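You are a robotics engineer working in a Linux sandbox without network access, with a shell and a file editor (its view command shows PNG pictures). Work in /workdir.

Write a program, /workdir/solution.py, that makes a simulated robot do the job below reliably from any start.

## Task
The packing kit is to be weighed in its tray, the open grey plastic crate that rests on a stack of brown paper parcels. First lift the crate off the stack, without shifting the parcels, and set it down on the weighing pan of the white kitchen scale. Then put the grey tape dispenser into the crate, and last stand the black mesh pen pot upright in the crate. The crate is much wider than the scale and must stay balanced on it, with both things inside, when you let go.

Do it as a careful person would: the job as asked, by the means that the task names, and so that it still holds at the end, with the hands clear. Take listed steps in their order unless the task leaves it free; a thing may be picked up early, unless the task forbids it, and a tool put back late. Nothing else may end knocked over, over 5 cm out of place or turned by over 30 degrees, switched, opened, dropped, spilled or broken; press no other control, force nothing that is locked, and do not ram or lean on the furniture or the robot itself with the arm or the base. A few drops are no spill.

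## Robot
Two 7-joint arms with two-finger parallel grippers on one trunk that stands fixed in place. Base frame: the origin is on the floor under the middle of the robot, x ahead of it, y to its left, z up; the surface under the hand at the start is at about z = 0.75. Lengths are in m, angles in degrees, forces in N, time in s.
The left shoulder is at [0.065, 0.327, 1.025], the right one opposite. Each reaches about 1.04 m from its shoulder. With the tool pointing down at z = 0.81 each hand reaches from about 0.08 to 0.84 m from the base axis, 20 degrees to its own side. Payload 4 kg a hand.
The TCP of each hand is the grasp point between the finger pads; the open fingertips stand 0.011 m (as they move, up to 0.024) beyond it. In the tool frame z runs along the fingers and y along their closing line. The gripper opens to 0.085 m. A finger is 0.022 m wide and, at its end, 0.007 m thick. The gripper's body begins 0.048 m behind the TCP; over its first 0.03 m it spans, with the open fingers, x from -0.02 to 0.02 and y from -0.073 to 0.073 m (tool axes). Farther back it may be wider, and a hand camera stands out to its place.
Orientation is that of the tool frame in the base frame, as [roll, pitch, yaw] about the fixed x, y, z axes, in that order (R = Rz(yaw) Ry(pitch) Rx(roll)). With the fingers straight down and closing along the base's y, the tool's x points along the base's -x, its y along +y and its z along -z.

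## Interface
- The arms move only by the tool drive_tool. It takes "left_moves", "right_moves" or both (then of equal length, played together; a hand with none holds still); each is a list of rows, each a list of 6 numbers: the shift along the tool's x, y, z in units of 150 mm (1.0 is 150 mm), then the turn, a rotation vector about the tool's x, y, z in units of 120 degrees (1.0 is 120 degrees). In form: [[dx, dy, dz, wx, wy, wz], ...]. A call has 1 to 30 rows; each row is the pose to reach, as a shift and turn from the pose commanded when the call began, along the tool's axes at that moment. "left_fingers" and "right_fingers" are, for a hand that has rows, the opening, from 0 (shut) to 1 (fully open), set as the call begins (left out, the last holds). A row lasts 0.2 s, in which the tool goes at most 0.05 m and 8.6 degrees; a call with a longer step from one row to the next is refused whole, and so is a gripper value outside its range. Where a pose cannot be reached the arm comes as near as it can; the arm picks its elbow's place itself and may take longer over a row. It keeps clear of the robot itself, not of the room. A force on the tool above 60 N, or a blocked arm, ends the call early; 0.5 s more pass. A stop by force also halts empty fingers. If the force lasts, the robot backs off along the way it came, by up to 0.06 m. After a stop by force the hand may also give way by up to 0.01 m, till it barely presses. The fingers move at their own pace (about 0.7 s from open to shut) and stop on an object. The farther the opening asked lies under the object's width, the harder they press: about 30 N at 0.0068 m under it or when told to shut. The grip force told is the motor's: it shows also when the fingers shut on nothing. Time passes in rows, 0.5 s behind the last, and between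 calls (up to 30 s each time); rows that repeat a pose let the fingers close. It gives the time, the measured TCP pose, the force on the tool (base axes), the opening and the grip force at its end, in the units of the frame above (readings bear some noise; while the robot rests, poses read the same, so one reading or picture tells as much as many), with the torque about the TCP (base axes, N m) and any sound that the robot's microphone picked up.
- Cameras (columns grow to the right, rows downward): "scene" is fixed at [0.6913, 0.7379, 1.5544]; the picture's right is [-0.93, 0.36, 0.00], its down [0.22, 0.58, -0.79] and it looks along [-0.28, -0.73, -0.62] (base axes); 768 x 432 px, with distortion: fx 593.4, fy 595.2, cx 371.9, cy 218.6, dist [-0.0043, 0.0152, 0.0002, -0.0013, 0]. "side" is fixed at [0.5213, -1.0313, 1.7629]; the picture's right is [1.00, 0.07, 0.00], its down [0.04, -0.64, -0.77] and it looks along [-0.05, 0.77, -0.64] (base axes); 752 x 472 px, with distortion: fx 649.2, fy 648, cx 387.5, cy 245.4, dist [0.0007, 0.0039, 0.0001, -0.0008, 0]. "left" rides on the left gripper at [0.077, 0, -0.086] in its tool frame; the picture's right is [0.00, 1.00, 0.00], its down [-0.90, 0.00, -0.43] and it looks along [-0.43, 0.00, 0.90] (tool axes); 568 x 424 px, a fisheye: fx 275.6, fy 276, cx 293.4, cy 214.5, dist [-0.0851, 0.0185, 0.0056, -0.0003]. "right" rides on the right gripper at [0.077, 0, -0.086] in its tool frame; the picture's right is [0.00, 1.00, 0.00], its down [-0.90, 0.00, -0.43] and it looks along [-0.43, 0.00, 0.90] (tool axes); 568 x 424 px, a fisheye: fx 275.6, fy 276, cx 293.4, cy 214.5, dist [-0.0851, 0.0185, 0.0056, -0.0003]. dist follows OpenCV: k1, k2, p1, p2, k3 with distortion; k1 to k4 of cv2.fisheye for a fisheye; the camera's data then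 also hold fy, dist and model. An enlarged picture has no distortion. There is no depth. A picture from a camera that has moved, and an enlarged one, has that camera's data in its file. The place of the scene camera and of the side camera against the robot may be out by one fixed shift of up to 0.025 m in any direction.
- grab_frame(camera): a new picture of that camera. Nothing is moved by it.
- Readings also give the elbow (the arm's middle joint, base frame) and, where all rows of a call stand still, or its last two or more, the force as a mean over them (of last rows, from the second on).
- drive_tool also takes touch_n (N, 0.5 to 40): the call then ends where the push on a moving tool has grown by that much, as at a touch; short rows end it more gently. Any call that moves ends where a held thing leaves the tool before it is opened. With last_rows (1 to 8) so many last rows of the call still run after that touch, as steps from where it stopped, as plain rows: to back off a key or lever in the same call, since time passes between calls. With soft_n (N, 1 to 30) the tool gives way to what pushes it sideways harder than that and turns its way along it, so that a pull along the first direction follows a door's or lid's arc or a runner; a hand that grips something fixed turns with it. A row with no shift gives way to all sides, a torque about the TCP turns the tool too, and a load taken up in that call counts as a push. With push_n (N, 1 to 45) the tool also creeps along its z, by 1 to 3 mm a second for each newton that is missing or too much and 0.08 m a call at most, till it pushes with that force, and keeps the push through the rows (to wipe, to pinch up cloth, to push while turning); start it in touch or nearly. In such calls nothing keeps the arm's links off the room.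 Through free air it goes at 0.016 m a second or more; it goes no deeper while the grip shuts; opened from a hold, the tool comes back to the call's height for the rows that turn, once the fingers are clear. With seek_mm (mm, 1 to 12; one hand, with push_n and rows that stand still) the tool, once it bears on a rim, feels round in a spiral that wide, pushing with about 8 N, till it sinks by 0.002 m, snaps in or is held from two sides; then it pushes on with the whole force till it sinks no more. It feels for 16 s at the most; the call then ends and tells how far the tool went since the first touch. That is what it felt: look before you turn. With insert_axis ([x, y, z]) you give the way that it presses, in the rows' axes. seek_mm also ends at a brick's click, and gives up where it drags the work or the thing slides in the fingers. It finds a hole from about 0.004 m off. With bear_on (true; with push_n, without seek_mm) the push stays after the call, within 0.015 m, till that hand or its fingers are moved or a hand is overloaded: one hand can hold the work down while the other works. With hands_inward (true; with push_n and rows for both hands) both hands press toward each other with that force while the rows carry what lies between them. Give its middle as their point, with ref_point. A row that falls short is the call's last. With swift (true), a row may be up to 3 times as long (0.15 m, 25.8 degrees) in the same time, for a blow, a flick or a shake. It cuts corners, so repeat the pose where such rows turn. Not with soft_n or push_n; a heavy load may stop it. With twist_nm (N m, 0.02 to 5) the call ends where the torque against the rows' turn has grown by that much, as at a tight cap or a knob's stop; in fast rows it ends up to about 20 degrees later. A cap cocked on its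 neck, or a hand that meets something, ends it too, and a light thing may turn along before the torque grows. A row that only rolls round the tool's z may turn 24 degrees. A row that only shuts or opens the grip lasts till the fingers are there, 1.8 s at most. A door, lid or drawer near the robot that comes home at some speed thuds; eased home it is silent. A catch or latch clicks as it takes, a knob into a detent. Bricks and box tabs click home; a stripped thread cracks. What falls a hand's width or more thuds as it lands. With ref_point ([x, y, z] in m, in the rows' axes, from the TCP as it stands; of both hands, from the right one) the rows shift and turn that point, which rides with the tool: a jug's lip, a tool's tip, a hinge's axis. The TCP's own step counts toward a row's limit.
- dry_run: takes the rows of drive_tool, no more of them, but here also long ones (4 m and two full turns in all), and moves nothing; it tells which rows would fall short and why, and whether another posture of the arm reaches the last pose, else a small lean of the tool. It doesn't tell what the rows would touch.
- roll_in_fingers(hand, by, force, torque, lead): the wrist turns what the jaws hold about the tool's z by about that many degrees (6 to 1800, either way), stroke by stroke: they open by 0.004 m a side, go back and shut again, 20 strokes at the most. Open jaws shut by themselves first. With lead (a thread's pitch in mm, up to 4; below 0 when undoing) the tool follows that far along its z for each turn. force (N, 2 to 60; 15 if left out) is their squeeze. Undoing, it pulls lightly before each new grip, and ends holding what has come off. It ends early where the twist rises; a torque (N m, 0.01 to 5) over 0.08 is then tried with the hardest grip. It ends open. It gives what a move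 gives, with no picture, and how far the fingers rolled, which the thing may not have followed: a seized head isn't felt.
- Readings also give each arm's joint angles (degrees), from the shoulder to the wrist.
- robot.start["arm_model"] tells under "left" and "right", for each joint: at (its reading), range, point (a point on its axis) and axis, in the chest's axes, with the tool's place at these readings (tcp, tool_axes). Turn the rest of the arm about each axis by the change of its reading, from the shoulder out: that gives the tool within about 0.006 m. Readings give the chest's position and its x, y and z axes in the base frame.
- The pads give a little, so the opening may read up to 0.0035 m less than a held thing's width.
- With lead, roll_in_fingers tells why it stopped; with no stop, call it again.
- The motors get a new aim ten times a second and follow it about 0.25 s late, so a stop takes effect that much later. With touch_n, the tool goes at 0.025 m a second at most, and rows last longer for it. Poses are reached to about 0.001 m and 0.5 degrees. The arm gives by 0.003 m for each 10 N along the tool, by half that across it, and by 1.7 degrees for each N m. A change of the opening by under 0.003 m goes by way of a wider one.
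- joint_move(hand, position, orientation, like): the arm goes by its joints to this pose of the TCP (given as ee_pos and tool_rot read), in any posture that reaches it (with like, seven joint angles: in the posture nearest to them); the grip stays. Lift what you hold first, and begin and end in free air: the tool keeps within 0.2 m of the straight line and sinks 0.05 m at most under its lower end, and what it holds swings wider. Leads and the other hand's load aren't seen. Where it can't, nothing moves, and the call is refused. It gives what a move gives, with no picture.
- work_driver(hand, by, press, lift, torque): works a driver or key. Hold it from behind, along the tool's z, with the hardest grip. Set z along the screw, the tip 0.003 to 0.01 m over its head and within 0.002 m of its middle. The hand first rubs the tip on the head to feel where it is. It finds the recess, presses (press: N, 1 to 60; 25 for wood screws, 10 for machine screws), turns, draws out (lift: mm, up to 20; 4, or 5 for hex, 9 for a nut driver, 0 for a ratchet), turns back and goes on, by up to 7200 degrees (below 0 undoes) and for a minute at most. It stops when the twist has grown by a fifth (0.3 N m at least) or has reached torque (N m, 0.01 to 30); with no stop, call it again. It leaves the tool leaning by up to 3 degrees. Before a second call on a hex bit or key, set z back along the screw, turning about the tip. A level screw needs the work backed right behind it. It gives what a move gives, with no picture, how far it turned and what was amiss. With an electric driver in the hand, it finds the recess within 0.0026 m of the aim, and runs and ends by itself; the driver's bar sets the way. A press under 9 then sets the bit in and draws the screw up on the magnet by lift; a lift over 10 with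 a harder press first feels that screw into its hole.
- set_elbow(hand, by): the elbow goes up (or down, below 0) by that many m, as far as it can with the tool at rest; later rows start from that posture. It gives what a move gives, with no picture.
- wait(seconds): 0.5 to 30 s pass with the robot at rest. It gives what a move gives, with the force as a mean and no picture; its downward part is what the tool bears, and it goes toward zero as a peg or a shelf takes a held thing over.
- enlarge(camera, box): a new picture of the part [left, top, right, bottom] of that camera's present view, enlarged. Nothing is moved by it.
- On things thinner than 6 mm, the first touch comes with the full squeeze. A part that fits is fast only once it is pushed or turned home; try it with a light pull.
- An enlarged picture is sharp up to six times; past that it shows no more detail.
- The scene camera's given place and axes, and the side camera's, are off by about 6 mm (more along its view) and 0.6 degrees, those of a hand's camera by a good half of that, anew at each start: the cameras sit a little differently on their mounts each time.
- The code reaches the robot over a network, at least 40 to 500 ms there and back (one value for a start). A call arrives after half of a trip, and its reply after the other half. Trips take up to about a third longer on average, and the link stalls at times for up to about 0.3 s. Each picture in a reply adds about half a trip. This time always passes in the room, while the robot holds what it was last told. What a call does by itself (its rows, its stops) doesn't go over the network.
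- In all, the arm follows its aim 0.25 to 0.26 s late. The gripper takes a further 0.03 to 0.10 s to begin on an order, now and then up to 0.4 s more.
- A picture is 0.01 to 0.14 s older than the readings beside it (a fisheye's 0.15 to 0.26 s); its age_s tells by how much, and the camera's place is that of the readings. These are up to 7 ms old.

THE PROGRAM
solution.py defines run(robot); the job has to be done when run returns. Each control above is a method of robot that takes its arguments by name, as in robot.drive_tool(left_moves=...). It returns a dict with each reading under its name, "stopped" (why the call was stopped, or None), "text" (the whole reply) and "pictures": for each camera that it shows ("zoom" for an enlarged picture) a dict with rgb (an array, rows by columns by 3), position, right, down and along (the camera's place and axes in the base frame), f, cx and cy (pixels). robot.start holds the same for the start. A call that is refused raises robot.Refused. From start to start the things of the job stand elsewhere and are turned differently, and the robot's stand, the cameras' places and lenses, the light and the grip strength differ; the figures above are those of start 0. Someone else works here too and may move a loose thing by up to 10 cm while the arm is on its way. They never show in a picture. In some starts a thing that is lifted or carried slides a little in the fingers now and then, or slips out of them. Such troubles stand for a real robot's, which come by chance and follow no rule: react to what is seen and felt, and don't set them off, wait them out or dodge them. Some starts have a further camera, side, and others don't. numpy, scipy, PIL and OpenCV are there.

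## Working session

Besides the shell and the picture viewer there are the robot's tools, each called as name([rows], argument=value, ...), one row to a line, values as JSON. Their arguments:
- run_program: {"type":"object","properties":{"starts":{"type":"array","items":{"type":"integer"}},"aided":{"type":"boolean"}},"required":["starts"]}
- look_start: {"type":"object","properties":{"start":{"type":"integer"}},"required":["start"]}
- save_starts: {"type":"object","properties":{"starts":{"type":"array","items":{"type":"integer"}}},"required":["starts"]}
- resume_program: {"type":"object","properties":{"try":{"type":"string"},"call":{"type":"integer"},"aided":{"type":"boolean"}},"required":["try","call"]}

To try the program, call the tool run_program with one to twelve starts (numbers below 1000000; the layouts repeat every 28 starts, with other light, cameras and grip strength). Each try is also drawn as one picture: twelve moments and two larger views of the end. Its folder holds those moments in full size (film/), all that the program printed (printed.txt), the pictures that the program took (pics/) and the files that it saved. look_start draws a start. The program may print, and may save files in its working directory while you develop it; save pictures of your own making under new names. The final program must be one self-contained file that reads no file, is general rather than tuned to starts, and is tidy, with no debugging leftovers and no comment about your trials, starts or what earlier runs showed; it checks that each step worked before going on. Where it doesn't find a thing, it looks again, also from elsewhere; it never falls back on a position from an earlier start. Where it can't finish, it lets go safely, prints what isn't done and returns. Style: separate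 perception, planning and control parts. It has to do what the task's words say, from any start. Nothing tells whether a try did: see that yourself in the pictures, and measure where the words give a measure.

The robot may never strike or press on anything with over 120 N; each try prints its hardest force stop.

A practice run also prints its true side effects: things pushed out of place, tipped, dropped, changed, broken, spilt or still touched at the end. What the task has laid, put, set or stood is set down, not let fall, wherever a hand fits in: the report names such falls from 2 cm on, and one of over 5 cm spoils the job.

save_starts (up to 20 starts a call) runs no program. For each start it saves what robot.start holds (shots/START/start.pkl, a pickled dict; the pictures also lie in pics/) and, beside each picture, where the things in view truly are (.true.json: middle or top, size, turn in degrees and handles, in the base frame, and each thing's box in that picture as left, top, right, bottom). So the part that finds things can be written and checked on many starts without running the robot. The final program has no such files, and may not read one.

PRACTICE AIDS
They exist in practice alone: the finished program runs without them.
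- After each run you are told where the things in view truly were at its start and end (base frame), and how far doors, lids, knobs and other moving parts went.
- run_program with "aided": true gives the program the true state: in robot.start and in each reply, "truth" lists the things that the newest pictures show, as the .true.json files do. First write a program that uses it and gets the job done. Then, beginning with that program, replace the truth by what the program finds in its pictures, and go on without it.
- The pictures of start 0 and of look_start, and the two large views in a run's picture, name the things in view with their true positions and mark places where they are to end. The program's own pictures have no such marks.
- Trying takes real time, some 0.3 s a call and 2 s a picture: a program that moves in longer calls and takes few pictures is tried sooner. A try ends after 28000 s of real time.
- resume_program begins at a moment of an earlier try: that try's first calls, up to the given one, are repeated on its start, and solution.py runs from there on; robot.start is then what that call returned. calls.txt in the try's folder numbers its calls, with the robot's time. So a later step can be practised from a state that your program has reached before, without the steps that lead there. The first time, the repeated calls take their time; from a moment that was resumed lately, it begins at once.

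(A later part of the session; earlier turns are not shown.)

```bash
cd /workdir/dev; sed -n 103,148p p3_planning.py; cat p4_control.py
```

```text
                                    for azimuth in range(0, 360, 30 if abs(lean) < 45 else 15)]),
                  opening=0.040, widths=(0.002, 0.020), touch=2.5, leeway=0.025, back_off=BACK_OFF)
BY_THE_GIRTH = Hold("pot", both_ways(girth_grasps()),
                    opening=FULL_OPENING, widths=(0.068, 0.083), touch=2.5, leeway=0.025, back_off=BACK_OFF)
USUAL_HOLD = {"dispenser": BY_THE_BODY, "pot": BY_THE_RIM}


class Arm:
    """What one arm can reach, and the ways that its hand can take."""

    def __init__(self, hand, start):
        model = start["arm_model"][hand]
        joints = np.array(model["point"])
        self.hand, self.side = hand, 1 if hand == "left" else -1
        self.shoulder = joints[1] + start["chest position"]
        self.wrist_back = np.linalg.norm(model["tcp"] - joints[5])
        self.upper_arm, self.forearm = np.linalg.norm(joints[[3, 5]] - joints[[1, 3]], axis=1)
        self.span = self.upper_arm + self.forearm - 0.02
        self.rest = level_pose(0.36, self.side * 0.60, 1.13, self.side * 45) @ DOWN

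    def _wrists(self, tools):
        return tools[..., :3, 3] - self.wrist_back * tools[..., :3, 2] - self.shoulder

    def _angles(self, tools):
        """The tool's lean (a rotation vector), its heading, and the wrist's twist that this takes."""
        pointing, wrists = tools[..., :3, 2], self._wrists(tools)
        lean = unit(np.cross(-Z, pointing)) * np.degrees(np.arccos(np.clip(-pointing[..., 2:], -1.0, 1.0)))
        forward = Rotation.from_rotvec(-lean, degrees=True).apply(-tools[..., :3, 0])
        azimuth = np.degrees(np.arctan2(wrists[..., 1], wrists[..., 0]))
        twist = (self.side * (np.degrees(np.arctan2(forward[..., 1], forward[..., 0])) - azimuth) + 60.0) % 360.0 - 60.0
        return lean, azimuth + self.side * twist, twist

    def heading(self, tools):
        return self._angles(tools)[1]

    def usual_joints(self, tool):
        """Joint angles from which the arm is free to move on: with the elbow up and a little outward."""
        _, heading, twist = self._angles(tool)
        return np.array([twist - self.side * heading - 30.0, 20.0, -30.0, 80.0, 10.0, 90.0,
                         np.clip(175.0 - twist, -150.0, 150.0)])

    def _bend(self, tools):
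        """The angle between the tool and the forearm, with the elbow at its highest."""
        wrists = self._wrists(tools)
        reach, outward = np.linalg.norm(wrists, axis=-1, keepdims=True), unit(wrists)
        along = np.clip((self.forearm ** 2 + reach ** 2 - self.upper_arm ** 2) / (2 * self.forearm * reach), -1.0, 1.0)
# ======================================================================================
# Control: the arms and the fingers, moving the empty hands, and carrying
# ======================================================================================

class Slip(Setback):
    """A held thing has left the fingers."""


class Stuck(Setback):
    """An arm finds no way from where it is."""


class FellShort(Setback):
    """An arm came to one of its limits on the way."""


class Blocked(Setback):
    """A held thing found no rest at its goal: something may have been moved there."""


class Body:
    """Drives the two hands along paths of tool poses and keeps their latest readings."""

    ROWS_A_CALL = 28
    SETTLING_ROWS = 2

    def __init__(self, robot):
        self.robot = robot
        self.readings = robot.start

    def tool(self, hand):
        rotation = Rotation.from_euler("xyz", self.readings[f"{hand}_tool_rot"], degrees=True)
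        return pose(self.readings[f"{hand}_ee_pos"], rotation.as_matrix())

    def opening(self, hand):
        return self.readings[f"{hand}_width"]

    def joints(self, hand):
        return np.array(self.readings[f"{hand}_joint angles"])

    def _rows(self, hand, path):
        relative = np.linalg.inv(self.tool(hand)) @ np.asarray(path)
        turns = Rotation.from_matrix(relative[:, :3, :3]).as_rotvec(degrees=True)
        for index in range(1, len(turns)):
            if np.linalg.norm(turns[index] - turns[index - 1]) > 180.0:
                turns[index] -= 360.0 * unit(turns[index])
        return np.hstack([relative[:, :3, 3] / 0.15, turns / 120.0]).tolist()

    def _act(self, control, **arguments):
        """Makes one call and tells whether it ended at the touch that was asked for."""
        try:
            self.readings = control(**arguments)
        except self.robot.Refused as refusal:
            raise Setback(f"a move was refused: {refusal}") from refusal
        stopped = self.readings["stopped"]
        if stopped and "left the tool" in stopped:
            raise Slip("the held thing slipped out of the fingers")
        if stopped and "as much as was asked" not in stopped:
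            raise Setback(f"a move was stopped: {stopped}")
        return bool(stopped)

    def follow(self, paths, touch=None):
        """Plays the hands' paths together. With touch (N), tells whether a touch ended them early."""
        count = max(len(path) for path in paths.values())
        guard = {"touch_n": touch} if touch else {}
        for first in range(0, count, self.ROWS_A_CALL):
            last = first + self.ROWS_A_CALL
            steps = np.arange(first, last if last < count else count + self.SETTLING_ROWS)
            parts = {hand: path.take(steps, axis=0, mode="clip") for hand, path in paths.items()}
            moves = {f"{hand}_moves": self._rows(hand, part) for hand, part in parts.items()}
            if self._act(self.robot.drive_tool, **moves, **guard):
                return True
            for hand, part in parts.items():
                if distance(self.tool(hand), part[-1]) > 0.008:
                    raise FellShort(f"the {hand} hand fell short of its path")
        return False

    def can_follow(self, *stages):
        """Whether the robot says that the hands can follow the paths of one stage after another."""
        picks = {hand: [] for hand in stages[0]}
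        for paths in stages:
            count = max(len(path) for path in paths.values())
            steps = np.unique(np.linspace(count - 1, 0, 30 // len(stages)).round().astype(int))
            for hand, path in paths.items():
                picks[hand].extend(path.take(steps, axis=0, mode="clip"))
        try:
            reply = self.robot.dry_run(**{f"{hand}_moves": self._rows(hand, poses) for hand, poses in picks.items()})
        except self.robot.Refused:
            return False
        return "fall short" not in reply["text"]

    def change_posture(self, hand, joints):
        """Takes the arm to the posture nearest these joint angles; the hand ends where it is."""
        self._act(self.robot.joint_move, hand=hand, position=self.readings[f"{hand}_ee_pos"],
                  orientation=self.readings[f"{hand}_tool_rot"], like=joints.tolist())

    def set_fingers(self, hands, opening):
        """Opens the fingers to a width; at zero they shut with their full force."""
        if opening and all(abs(self.opening(hand) - opening) < 0.003 for hand in hands):
            return
        arguments = {}
        for hand in hands:
            arguments[f"{hand}_moves"] = [[0.0] * 6] * 5
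            arguments[f"{hand}_fingers"] = min(opening / FULL_OPENING, 1.0)
        self._act(self.robot.drive_tool, **arguments)

    def weigh(self, hands):
        """The steady load that these hands bear on average; below zero where they press down."""
        self._act(self.robot.wait, seconds=0.5)
        return -np.mean([self.readings[f"{hand}_mean force"][2] for hand in hands])


class Pilot:
    """Moves the empty hands about, clear of the things and of each other."""

    def __init__(self, body, arms, eyes, scene):
        self.body, self.arms, self.eyes, self.scene = body, arms, eyes, scene

    def solids_round(self, hand, without=()):
        return [*self.scene.solids(without), hand_solid(self.body.tool(OTHER[hand]))]

    def way_to(self, hand, goal, opening):
        """A way for the empty hand that meets nothing, or None."""
        return self.arms[hand].route(self.body.tool(hand), goal, hand_balls(opening), self.solids_round(hand), FREE)

    def go_to_first(self, hand, goals):
        """Takes the hand to the first of the goals that it can get to, or as near to that as it comes."""
        for goal in goals[:12]:
            way = self.way_to(hand, goal, self.body.opening(hand))
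            if way is not None and self.body.can_follow({hand: way}):
                with suppress(FellShort):
                    self.body.follow({hand: way})
                return
        raise Stuck(f"the {hand} hand finds no free way")

    def go_straight(self, goals, step, touch=None):
        return self.body.follow({hand: self.arms[hand].line(self.body.tool(hand), goal, step)
                                 for hand, goal in goals.items()}, touch)

    def unwind(self, hand):
        """Gives an arm whose joints have wound up its usual posture back. The hand must be high in free air."""
        usual = self.arms[hand].usual_joints(self.body.tool(hand))
        if np.abs(self.body.joints(hand) - usual)[::2].max() > 70.0:
            with suppress(Setback):
                self.body.change_posture(hand, usual)

    def rest(self, hand):
        """Takes the hand out of the way; or, if the arm is too wound up for that, part of the way."""
        rest, tool = self.arms[hand].rest, self.body.tool(hand)
        if distance(tool, rest) > 0.02:
            part_ways = [pose(rest[:3, 3] + share * (tool - rest)[:3, 3] * (0.5, 1.0, 0.0), tool[:3, :3])
                         for share in (0.0, 0.5, 1.0)]
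            self.go_to_first(hand, [rest, *part_ways])
            self.unwind(hand)

    def look_at(self, point, hand=None, eyes_used=(), turned_by=0.0):
        """Takes a picture round a point with the given hand, or else with the one on its side."""
        if hand is None:
            hand = "left" if point[1] > 0.0 else "right"
            self.rest(OTHER[hand])
        arm, tool = self.arms[hand], self.body.tool(hand)
        lookouts = arm.lookouts(tool, point, self.solids_round(hand), obstacles(self.scene.things), eyes_used)
        self.go_to_first(hand, lookouts[np.abs(arm.heading(lookouts) - arm.heading(tool)) >= turned_by])
        self.body.set_fingers([hand], FULL_OPENING)
        return self.eyes.look(hand)


class Porter:
    """Takes a thing with one hand or both, carries it and sets it down."""

    TRIES_ALLOWED = 4
    ROWS_A_STRETCH = 10     # after which the hold on a loose thing is checked

    def __init__(self, pilot):
        self.pilot, self.body, self.eyes, self.scene = pilot, pilot.body, pilot.eyes, pilot.scene
        self.hold = None        # on the thing in the fingers
        self.grasps = {}        # for each hand on it, the tool in the thing's frame

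    # ---- Taking ----

    def take(self, hold, grasps, ways):
        """Goes along the ways to just over a thing, sees that all is still as planned, and grips it."""
        self.body.set_fingers(list(grasps), hold.opening)
        self.body.follow(ways)
        views = {hand: self.eyes.look(hand) for hand in grasps}
        self.scene.confirm(next(iter(views.values())), hold.kind)
        if hold.kind == "crate":
            self.scene.glance(views["right"], ("scale", *LOOSE))
        self.grip(hold, grasps)

    def grip(self, hold, grasps):
        """Reaches down from just over a thing, looks once more and shuts the fingers."""
        kind, frame, hands = hold.kind, self.scene.things[hold.kind], list(grasps)
        waiting = {hand: frame @ grasp @ hold.back_off for hand, grasp in grasps.items()}
        self.pilot.go_straight(waiting, CAREFUL)
        try:
            if self.pilot.go_straight({hand: frame @ grasp for hand, grasp in grasps.items()}, GUARDED, touch=5.0):
                raise Setback(f"a finger met something on its way to the {kind}")
            if not (is_lying(frame) or is_still_there(self.eyes.look(hands[0]), kind, self.scene.things)):
                raise Setback(f"the {kind} isn't between the fingers")
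            self.body.set_fingers(hands, 0.0)
            if self.holding(hold, hands) != hands:
                raise Setback(f"the fingers got no proper hold on the {kind}")
        except Setback:
            self.body.set_fingers(hands, hold.opening)
            self.pilot.go_straight(waiting, CAREFUL)
            raise
        self.hold = hold
        self.grasps.update({hand: np.linalg.inv(frame) @ self.body.tool(hand) for hand in hands})

    def holding(self, hold, hands):
        """Those of the hands whose fingers are as far apart as they are in this hold."""
        least, most = hold.widths
        return [hand for hand in hands if least <= self.body.opening(hand) <= most]

    def retake_crate(self, hand):
        """Takes hold again with the hand that has lost the crate, while the other one keeps its wall up."""
        print(f"The crate has slipped from the {hand} hand, which takes hold again.")
        things, keeper = self.scene.things, OTHER[hand]
        self.open_and_back_off([hand], self.hold.opening)
        del self.grasps[hand]
        sighting = best_of([recognise(self.eyes.look(side), "crate", things, things["crate"], CRATE_FALLS_WITHIN,
                                      fallen=True) for side in HANDS])
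        if sighting is None:
            raise Slip("it isn't seen how the crate hangs")
        crate = things["crate"] = sighting.frame
        squared = pose(self.body.tool(keeper)[:3, 3], (crate @ self.grasps[keeper])[:3, :3])
        self.pilot.go_straight({keeper: squared}, GUARDED)
        self.grasps[keeper] = np.linalg.inv(crate) @ self.body.tool(keeper)
        self.grip(self.hold, {hand: wall_grasps(self.pilot.arms[hand], crate, crate)[0]})

    def mend_hold(self):
        """Deals with a thing that has slipped but still hangs on, and tells whether there was one."""
        holding = self.holding(self.hold, self.grasps)
        if self.hold is BY_THE_WALLS and len(holding) == 1:
            self.retake_crate(OTHER[holding[0]])
            return True
        if self.hold is BY_THE_BODY and self.holding(BY_THE_ROLL, self.grasps):
            print("The dispenser has slid down in the fingers, which now hold its roll.")
            self.hold = BY_THE_ROLL
            self.grasps = {hand: grasp @ pose(-ROLL_SLIDE * Z) for hand, grasp in self.grasps.items()}
            return True
        return False

    # ---- Carrying ----

    def held_pose(self):
        hand, grasp = next(iter(self.grasps.items()))
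        return self.body.tool(hand) @ np.linalg.inv(grasp)

    def carry(self, frames, touch=None):
        """Takes the held thing through these poses. With touch (N), tells whether a touch ended that early."""
        try:
            touched = self.body.follow({hand: frames @ grasp for hand, grasp in self.grasps.items()}, touch)
        finally:
            self.scene.things[self.hold.kind] = self.held_pose()
        if len(self.holding(self.hold, self.grasps)) < len(self.grasps):
            raise Slip(f"the fingers have lost their hold on the {self.hold.kind}")
        return touched

    def carry_straight(self, goal, step):
        self.carry(thing_line(self.held_pose(), goal, step))

    def bring_thing(self, goal):
        (hand, grasp), = self.grasps.items()
        way = laden_way(self.pilot.arms[hand], self.hold, grasp, self.body.tool(hand), goal,
                        self.pilot.solids_round(hand, without=(self.hold.kind,)), self.scene.clutter)
        if way is None:
            raise Setback(f"there is no free way for the {self.hold.kind}")
        for stretch in np.array_split(way @ np.linalg.inv(grasp), len(way) // self.ROWS_A_STRETCH + 1):
            sinking = stretch[-1][2, 3] < stretch[:, 2, 3].max() - 0.005
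            if self.carry(stretch, 2.0 * self.hold.touch if sinking else None):
                raise Blocked(f"the {self.hold.kind} met something on its way")

    def regard_crate(self):
        """Sees how the crate hangs in the fingers, in which it may have slid, and that the scale is still there."""
        view = self.eyes.look("right")
        sighting = track(view, "crate", self.scene.things, held=True)
        if sighting is not None:
            self.scene.things["crate"] = sighting.frame
            self.grasps = {hand: np.linalg.inv(sighting.frame) @ self.body.tool(hand) for hand in HANDS}
        self.scene.glance(view, ["scale"])

    def bring_crate(self, goal):
        """Lifts the crate clear and carries it over its goal, with a look before each stretch."""
        start = lifted(self.held_pose())
        self.carry_straight(start, GUARDED)
        for share, step in ((0.5, LADEN), (1.0, LADEN), (1.0, CAREFUL)):
            self.regard_crate()
            self.carry_straight(part_way(start, over(goal, start[2, 3]), share), step)

    # ---- Setting down ----

    def lower(self, goal):
        """Lowers the held thing toward a goal, and tells whether something has taken its weight."""
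        for _ in range(4):
            here = self.held_pose()
            close = over(goal, min(here[2, 3], goal[2, 3] + 0.025))
            path = [*thing_line(here, close, GUARDED), *thing_line(close, shifted(goal, -0.015 * Z), CREEPING)]
            if not self.carry(np.array(path), self.hold.touch):
                break
            for _ in range(4):
                load = self.body.weigh(self.grasps)
                if load < 0.5:
                    return True
                self.carry_straight(shifted(self.held_pose(), -(0.0005 + 0.0003 * load) * Z), CREEPING)
        return False

    def set_down(self, goal):
        """Brings the held thing to a goal, and lets go once it rests there."""
        kind = self.hold.kind
        for _ in range(2):
            (self.bring_crate if kind == "crate" else self.bring_thing)(goal)
            above = self.held_pose()
            if self.lower(goal) and self.held_pose()[2, 3] - goal[2, 3] < self.hold.leeway:
                self.let_go(list(self.grasps))
                self.scene.things[kind] = goal
                self.scene.dropped.discard(kind)
                return
            self.carry_straight(above, CAREFUL)
        raise Blocked(f"the {kind} didn't come to rest where it should")

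    def deliver(self, goal, home):
        """Sets the held thing down at its goal; failing that, back at its home."""
        for tries_left in reversed(range(self.TRIES_ALLOWED)):
            try:
                return self.set_down(goal)
            except Setback as setback:
                if self.hold is None:
                    raise
                if tries_left and (self.mend_hold() or isinstance(setback, FellShort)):
                    continue
                if self.holding(self.hold, self.grasps) == list(self.grasps):
                    self.set_down(home)
                raise

    def open_and_back_off(self, hands, opening):
        self.body.set_fingers(hands, opening)
        self.pilot.go_straight({hand: self.body.tool(hand) @ self.hold.back_off for hand in hands}, CAREFUL)

    def let_go(self, hands):
        try:
            self.open_and_back_off(hands, min(max(map(self.body.opening, hands)) + 0.02, FULL_OPENING))
        finally:
            self.hold, self.grasps = None, {}

    def abandon(self):
        """Leaves the hands empty after a setback. What they still hold is lowered first, till it rests."""
        if self.hold is None:
            return
        kind, hands = self.hold.kind, list(self.grasps)
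        self.grasps = {hand: self.grasps[hand] for hand in hands if 0.002 <= self.body.opening(hand) <= 0.083}
        if self.grasps:
            with suppress(Setback):
                self.lower(shifted(self.held_pose(), -0.3 * Z))
        self.scene.dropped.add(kind)
        self.scene.lose(kind)
        self.let_go(hands)
```

```bash
cd /workdir/dev; cat p5_job.py; cat sab.py; cat hook.py
```

```text
# ======================================================================================
# The job
# ======================================================================================

class Job:
    """Does whichever step is next till all is seen to be done."""

    STEPS_ALLOWED = 30
    REPEATS_ALLOWED = 5     # of one and the same setback

    def __init__(self, robot):
        self.body, self.scene = Body(robot), Scene()
        self.things = self.scene.things
        self.eyes = Eyes(robot, self.body, self.scene)
        self.arms = {hand: Arm(hand, robot.start) for hand in HANDS}
        self.pilot = Pilot(self.body, self.arms, self.eyes, self.scene)
        self.porter = Porter(self.pilot)
        self.tried = []     # the tool poses of the grasps that came to nothing

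    # ---- Looking ----

    def find(self, kind, views=(), likely=None, looks=14):
        """Finds a thing in the given views; else looks at its likely place, then at hints and unseen places."""
        views, visited = list(views), []
        if self.scene.spot(kind, views):
            return
        near = self.things.get("scale", self.body.tool("right"))[:3, 3] if likely is None else likely
        for count in range(looks):
            hint = self.scene.hint
            if likely is not None and count < 2:
                point = near
            elif hint is not None and count % 2 == 0 and not times_visited(hint.frame[:3, 3], visited):
                point = hint.frame[:3, 3]
            else:
                point = next_place_to_search(views, obstacles(self.things), near, visited)
            visited.append(point)
            with suppress(Stuck):
                target = np.array([*point[:2], support_height(self.things, point) + 0.05])
                views.append(self.pilot.look_at(target, eyes_used=[view.eye for view in views]))
                if self.scene.spot(kind, views[-1:]):
                    return
        raise Setback(f"the {kind} is nowhere to be seen")

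    def find_again(self, kind):
        """Finds a lost thing. A lying pot is then looked at from more sides, to tell its mouth from its foot."""
        self.find(kind, likely=self.scene.lost[kind][:3, 3])
        views = [self.eyes.views[-1]]
        while kind == "pot" and self.scene.is_lying(kind) and len(views) < 4:
            with suppress(Stuck):
                self.pilot.look_at(middles_of(kind, self.things[kind]), eyes_used=[view.eye for view in views])
            views.append(self.eyes.views[-1])
            if self.scene.size_up_pot(views):
                return

    def survey(self):
        """Finds everything, and on the way the errors of the cameras' mounts."""
        for hand in HANDS:
            self.pilot.unwind(hand)
        for kind in ("crate", "scale"):
            self.find(kind, self.eyes.views)
        for hand, kind in (("right", "scale"), ("left", "crate")):
            self.pilot.look_at(place(self.things[kind], 0.03 * Z), hand, turned_by=80.0)
        self.find("stack", self.eyes.views, likely=part_way(self.things["crate"], self.things["scale"], 0.65)[:3, 3])
        landmarks = {kind: levelled(kind, self.things[kind]) for kind in ("crate", "stack", "scale")}
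        self.things.update(self.eyes.calibrate(landmarks))
        self.things["crate"] = right_way_round(self.eyes.views, self.things)
        with suppress(Setback):
            self.find("fan", self.eyes.views, looks=4)
        for kind in LOOSE:
            self.find(kind, self.eyes.views)
        self.scene.surveyed = True

    def inspect(self):
        """Looks at the scale's front, which the crate leaves free, and then into the crate from above."""
        self.pilot.rest("left")
        front = place(self.things["scale"], BUTTON_MIDDLE * (1.2, 0.0, 1.2))
        self.scene.confirm(self.pilot.look_at(front, "right"), "scale")
        view = self.pilot.look_at(place(self.things["crate"], 0.02 * Z), "right")
        for kind in ("crate", *self.packed()):
            self.scene.confirm(view, kind)

    def packed(self):
        return [kind for kind in LOOSE if {kind, "crate"} <= set(self.things) and is_in_crate(self.things, kind)]

    # ---- The crate ----

    def move_crate(self):
        berth = plan_berth(self.things)
        for kind in LOOSE:
            if is_in_the_way(self.arms.values(), self.things, kind, berth):
                self.set_aside(kind, berth)
                return
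        home = level_pose(*place(self.things["stack"], STACK_SIZE * Z), yaw_of(self.things["crate"]))
        self.porter.take(BY_THE_WALLS, *self.choose_wall_grasps(berth))
        for kind in self.packed():
            self.scene.lose(kind)
        self.porter.deliver(berth, home)
        self.inspect()

    def choose_wall_grasps(self, berth):
        """A grasp for each hand by which the arms can take the crate all the way, and the ways there."""
        crate, hold = self.things["crate"], BY_THE_WALLS
        start = lifted(crate)
        stations = np.array([crate, *thing_line(start, over(berth, start[2, 3]), 0.1), berth])
        lefts, rights = (wall_grasps(self.arms[hand], crate, berth)[:4] for hand in HANDS)
        for left, right in sorted(np.ndindex(len(lefts), len(rights)), key=sum):
            grasps = {"left": lefts[left], "right": rights[right]}
            ways = {hand: self.arms[hand].route(self.body.tool(hand), crate @ grasp @ hold.back_off,
                                                hand_balls(hold.opening), self.scene.solids(), FREE)
                    for hand, grasp in grasps.items()}
            if (all(way is not None for way in ways.values())
                    and self.body.can_follow(ways, {hand: stations @ grasp for hand, grasp in grasps.items()})):
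                return grasps, ways
        raise Stuck("the hands can't reach the crate")

    # ---- The dispenser and the pot ----

    def set_aside(self, kind, berth):
        """Moves a thing to a near place on the bare table, from which it can be taken with the crate in its berth."""
        print(f"The {kind} is set aside first.")
        frame, eyes_used = self.things[kind], []
        # The black pot is best kept on the ground on which it was seen.
        same_ground = "pot" if kind == "pot" and support_height(self.things, frame[:3, 3]) == TABLE_Z else "scale"
        for within, anchor in ((0.2, same_ground), (0.25, same_ground), (0.35, "scale"), (0.6, "scale")):
            if within < 0.3:
                point = place(frame, 0.03 * Z)
            else:
                point = next_place_to_search(self.eyes.views, [*self.scene.solids(), footprint(berth)], frame[:3, 3])
            view = self.pilot.look_at(point, eyes_used=eyes_used)
            eyes_used.append(view.eye)
            self.scene.glance(view, [kind])
            bare = self.scene.clutter = BareTable(self.eyes.views, self.things, kind, anchor)
            for hold, posture in ways_to_move(self.things, kind):
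                spots = spots_on_table(self.arms.values(), self.things, kind, posture, berth, bare, within)
                if self.transfer(hold, spots, [footprint(berth)]):
                    return
        raise Stuck(f"there is no way to set the {kind} aside")

    def pack(self, kind):
        for hold, posture in ways_to_move(self.things, kind):
            fit_to_pack = kind != "pot" or not is_lying(posture)
            if fit_to_pack and self.transfer(hold, spots_in_crate(self.things, kind, posture)):
                return
        self.set_aside(kind, self.things["crate"])

    def transfer(self, hold, spots, kept_free=()):
        """Takes a loose thing to the best of the spots that it can get to. Tells whether there was one."""
        kind, tools = hold.kind, {hand: self.body.tool(hand) for hand in HANDS}
        for plan in plan_transfers(self.arms.values(), tools, self.scene, hold, spots, self.tried, kept_free):
            hand = plan.arm.hand
            self.pilot.rest(OTHER[hand])
            taking, setting = self.things[kind] @ plan.grasp, plan.spot @ plan.grasp
            way = self.pilot.way_to(hand, taking @ hold.back_off, hold.opening)
            onward = laden_way(plan.arm, hold, plan.grasp, taking, plan.spot,
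                               self.pilot.solids_round(hand, without=(kind,)), self.scene.clutter)
            if way is None or onward is None:
                continue
            if self.body.can_follow(*({hand: np.array(leg)} for leg in (way, [taking], onward, [setting]))):
                self.tried.append(taking)
                self.porter.take(hold, {hand: plan.grasp}, {hand: way})
                self.porter.deliver(plan.spot, home=self.things[kind])
                self.tried.clear()
                if kind == "pot" and is_lying(plan.spot):
                    self.scene.lose(kind)    # it may have rolled
                else:
                    self.scene.confirm(self.eyes.look(hand), kind)
                return True
        return False

    # ---- The whole ----

    def undone(self):
        """The things that aren't known to have been set down where they belong, in the task's order."""
        done = set(self.packed())
        if {"crate", "scale"} <= set(self.things) and crate_is_on_pan(self.things):
            done.add("crate")
        return [kind for kind in ("crate", *LOOSE) if kind not in done or kind in self.scene.dropped]

    def next_step(self):
        """Does one step, and tells whether the job was then seen to be done."""
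        self.porter.abandon()
        if not self.scene.surveyed:
            self.survey()
        for kind in list(self.scene.lost):
            self.find_again(kind)
        steps = self.undone()
        if not steps:
            self.inspect()
            return not self.undone()
        if steps[0] == "crate":
            self.move_crate()
        else:
            self.pack(steps[0])
        return False

    def withdraw(self):
        """Leaves both hands empty and clear of everything."""
        with suppress(Setback):
            self.porter.abandon()
        for hand in HANDS:
            with suppress(Setback):
                self.pilot.rest(hand)

    def work(self):
        setbacks = Counter()
        for _ in range(self.STEPS_ALLOWED):
            try:
                if self.next_step():
                    return
            except Setback as setback:
                print(f"Setback: {setback}.")
                setbacks[str(setback)] += 1
                if setbacks[str(setback)] > self.REPEATS_ALLOWED:
                    return
                if isinstance(setback, Stuck) or setbacks[str(setback)] > 2:
                    self.withdraw()
                if isinstance(setback, Blocked):
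                    for kind in LOOSE:
                        self.scene.lose(kind)


def run(robot):
    job = Job(robot)
    try:
        job.work()
    finally:
        job.withdraw()
    wants = {"crate": "the crate isn't seen to be set down on the scale's pan",
             "dispenser": "the tape dispenser isn't seen to be set down in the crate",
             "pot": "the pen pot isn't seen to be stood upright in the crate"}
    left = [wants[kind] for kind in job.undone()]
    print("Not done: " + "; ".join(left) + "." if left else "Done: the kit stands in its crate on the scale.")
# ---- development only: lets things fall on purpose, to practise the recovery ----
_DROPS = __DROPS__
Job.REPEATS_ALLOWED = 3
Job.find.__closure__  # traced
_rng = [None]
_carry = Porter.carry
def _sab_carry(self, frames, touch=None):
    import inspect as _i
    kind = self.hold.kind; callers = [f.function for f in _i.stack()[1:4]]
    if _rng[0] is None: _rng[0] = np.random.default_rng(int(abs(self.body.robot.start['right_ee_pos'][0]) * 1e4) + _DROPS.get('seed', 0))
    rng = _rng[0]
    if kind == 'crate':
        key = round(float(self.body.robot.start['right_ee_pos'][0]), 3)
        if 'y' not in _DROPS:
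            share = rng.uniform(*_DROPS.get('share', (0.3, 1.0))); _DROPS['y'] = self.scene.things['stack'][1, 3] - 0.4 * share; print('share', round(share, 2))
        due = 'bring_crate' in callers and len(frames) > 2 and frames[-1][1, 3] <= _DROPS['y']
    else: due = 'bring_thing' in callers and self.hold is not BY_THE_GIRTH and frames[:, 2, 3].max() > 0.87
    if not (due and _DROPS.get(kind, 0) > 0): return _carry(self, frames, touch)
    _DROPS[kind] -= 1
    frames = np.asarray(frames); k = max(1, int(rng.uniform(0.2, 0.98) * (len(frames) - 3)))
    if kind == 'crate': k = max(1, min(int(np.argmax(frames[:, 1, 3] <= _DROPS.pop('y'))), len(frames) - 1))
    hands = list(self.grasps) if kind != 'crate' or _DROPS.get('both') else [HANDS[rng.integers(2)]]
    _carry(self, frames[:k]); _log('SABOTAGE', kind, hands, k, len(frames), _fmt(frames[k]))
    a = {f'{h}_moves': self.body._rows(h, frames[k:k + 3] @ g) for h, g in self.grasps.items()}
    a.update({f'{h}_fingers': min(1.0, (self.body.opening(h) + (0.016 if kind == 'crate' else 0.008)) / FULL_OPENING) for h in hands})
    self.body.readings = self.body.robot.drive_tool(**a)
    self.body.readings = self.body.robot.wait(seconds=1.0)
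    if kind != 'crate' or not _DROPS.get('both'): self.body.set_fingers(hands, 0.0)
    self.scene.things[kind] = self.held_pose()
    raise Slip('SABOTAGE slip %d' % _DROPS[kind])
Porter.carry = _sab_carry


# ---- development only ----
import pickle as _pickle, time as _time, traceback as _tb
_state = {'n': 0, 't': 0.0, 'depth': 0, 'truth': {}}
def _log(*a):
    with open('log.txt', 'a') as f: print(f"[{_state['n']:3d} {_state['t']:6.1f}]" + ' ' * _state['depth'], *a, file=f)
def _fmt(x):
    if isinstance(x, np.ndarray) and x.shape == (4, 4): return f"({x[0,3]:.4f},{x[1,3]:.4f},{x[2,3]:.4f} y{yaw_of(x):.1f} t{tilt_of(x):.1f})"
    if isinstance(x, Sighting): return f"<{x.kind} {_fmt(x.frame)} {x.score:.2f}/{x.seen:.2f}>"
    if isinstance(x, View): return f"<view {x.hand} {getattr(x,'call','')}>"
    if isinstance(x, (float, np.floating)): return f"{x:.4f}"
    if isinstance(x, (str, bool, int, np.bool_)) or x is None: return str(x)
    if isinstance(x, Arm): return x.hand
    if isinstance(x, Hold): return x.kind + ('-girth' if x is BY_THE_GIRTH else '')
    return '.'
def _trace(owner, name):
    f = getattr(owner, name) if owner else globals()[name]
    def g(*a, **k):
        args = ' '.join(s for s in map(_fmt, a) if s != '.')
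        quiet = name in ('track', 'recognise', 'can_follow', 'plan_berth', 'is_in_the_way', 'spot', 'confirm', 'weigh', 'is_still_there', 'right_way_round')
        if not quiet: _log(name, args)
        if name == 'calibrate': _state['cal'] = 1
        _state['depth'] += 1; t = _time.process_time()
        try: r = f(*a, **k)
        except Exception as e:
            _state['depth'] -= 1; _log(name, args if quiet else '', 'RAISED', repr(e)); raise
        _state['depth'] -= 1; t = _time.process_time() - t
        if quiet and not (name == 'can_follow' and r) and not (name == 'track' and _state.get('cal')): _log(name, args, '->', _fmt(r), f"{t:.1f}s" if t > 1 else '')
        if name in ('survey', 'inspect'): _log('THINGS', {k: _fmt(v) for k, v in a[0].things.items()})
        if name == 'calibrate': _state['cal'] = 0; _log('MOUNTS', {h: (np.round(m[:3,3]*1000,1).tolist(), np.round(Rotation.from_matrix(m[:3,:3]).as_rotvec(degrees=True),2).tolist()) for h, m in a[0].mounts.items()})
        if name == 'look': r.call = _state['n']
        return r
    if owner: setattr(owner, name, g)
    else: globals()[name] = g
for _c, _ns in ((Job, 'find survey inspect move_crate set_aside pack transfer withdraw'), (Scene, 'spot confirm'), (Pilot, 'rest look_at'),
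                (Porter, 'take grip retake_crate bring_crate bring_thing lower set_down let_go'), (Body, 'change_posture weigh')):
    for _n in _ns.split(): _trace(_c, _n)
for _n in 'track recognise plan_berth is_in_the_way is_still_there right_way_round'.split(): _trace(None, _n)
_trace(Body, 'can_follow'); _trace(Eyes, 'calibrate'); _trace(Eyes, 'look')
class _Recorder:
    def __init__(s, robot):
        s._r = robot; s.Refused = robot.Refused; s.start = robot.start; s._f = open('record.pkl', 'wb'); s._put('start', {}, robot.start)
    def _put(s, name, args, rep):
        if isinstance(rep, dict):
            _state['t'] = rep.get('time_s', _state['t'])
            if rep.get('stopped') or 'heard' in rep['text']: _log('!', (rep.get('stopped') or '')[:90], [l for l in rep['text'].splitlines() if 'heard' in l])
            if name == 'dry_run' and 'fall short' in rep['text']: _log('!', rep['text'][:300].replace('\n', ' '))
            for t in rep.get('truth') or []:
                if t['name'] in ('delivery crate', 'tape dispenser', 'pen pot', 'kitchen scale pan'):
                    v = (t.get('centre') or t.get('top'), t.get('yaw'), t.get('tilt'))
                    if _state['truth'].get(t['name']) != v and name in ('start', 'grab_frame'): _log('   TRUE', t['name'], *v); _state['truth'][t['name']] = v
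            if rep.get('pictures'):
                rep = dict(rep); rep['pictures'] = {k: dict(v, rgb=cv2.imencode('.png', v['rgb'])[1]) for k, v in rep['pictures'].items() if name in ('grab_frame', 'enlarge') or (name == 'start' and k in HANDS)}
        _pickle.dump((name, args, rep), s._f); s._f.flush()
    def __getattr__(s, name):
        def call(**a):
            _state['n'] += 1
            try: rep = getattr(s._r, name)(**a)
            except s.Refused as e:
                s._put(name, a, 'REFUSED ' + str(e)); _log('! REFUSED', e); raise
            s._put(name, a, rep); return rep
        return call
_run = run
def run(robot):
    try: _run(_Recorder(robot))
    except Exception:
        _log(_tb.format_exc()); print(_tb.format_exc()[-700:])
```

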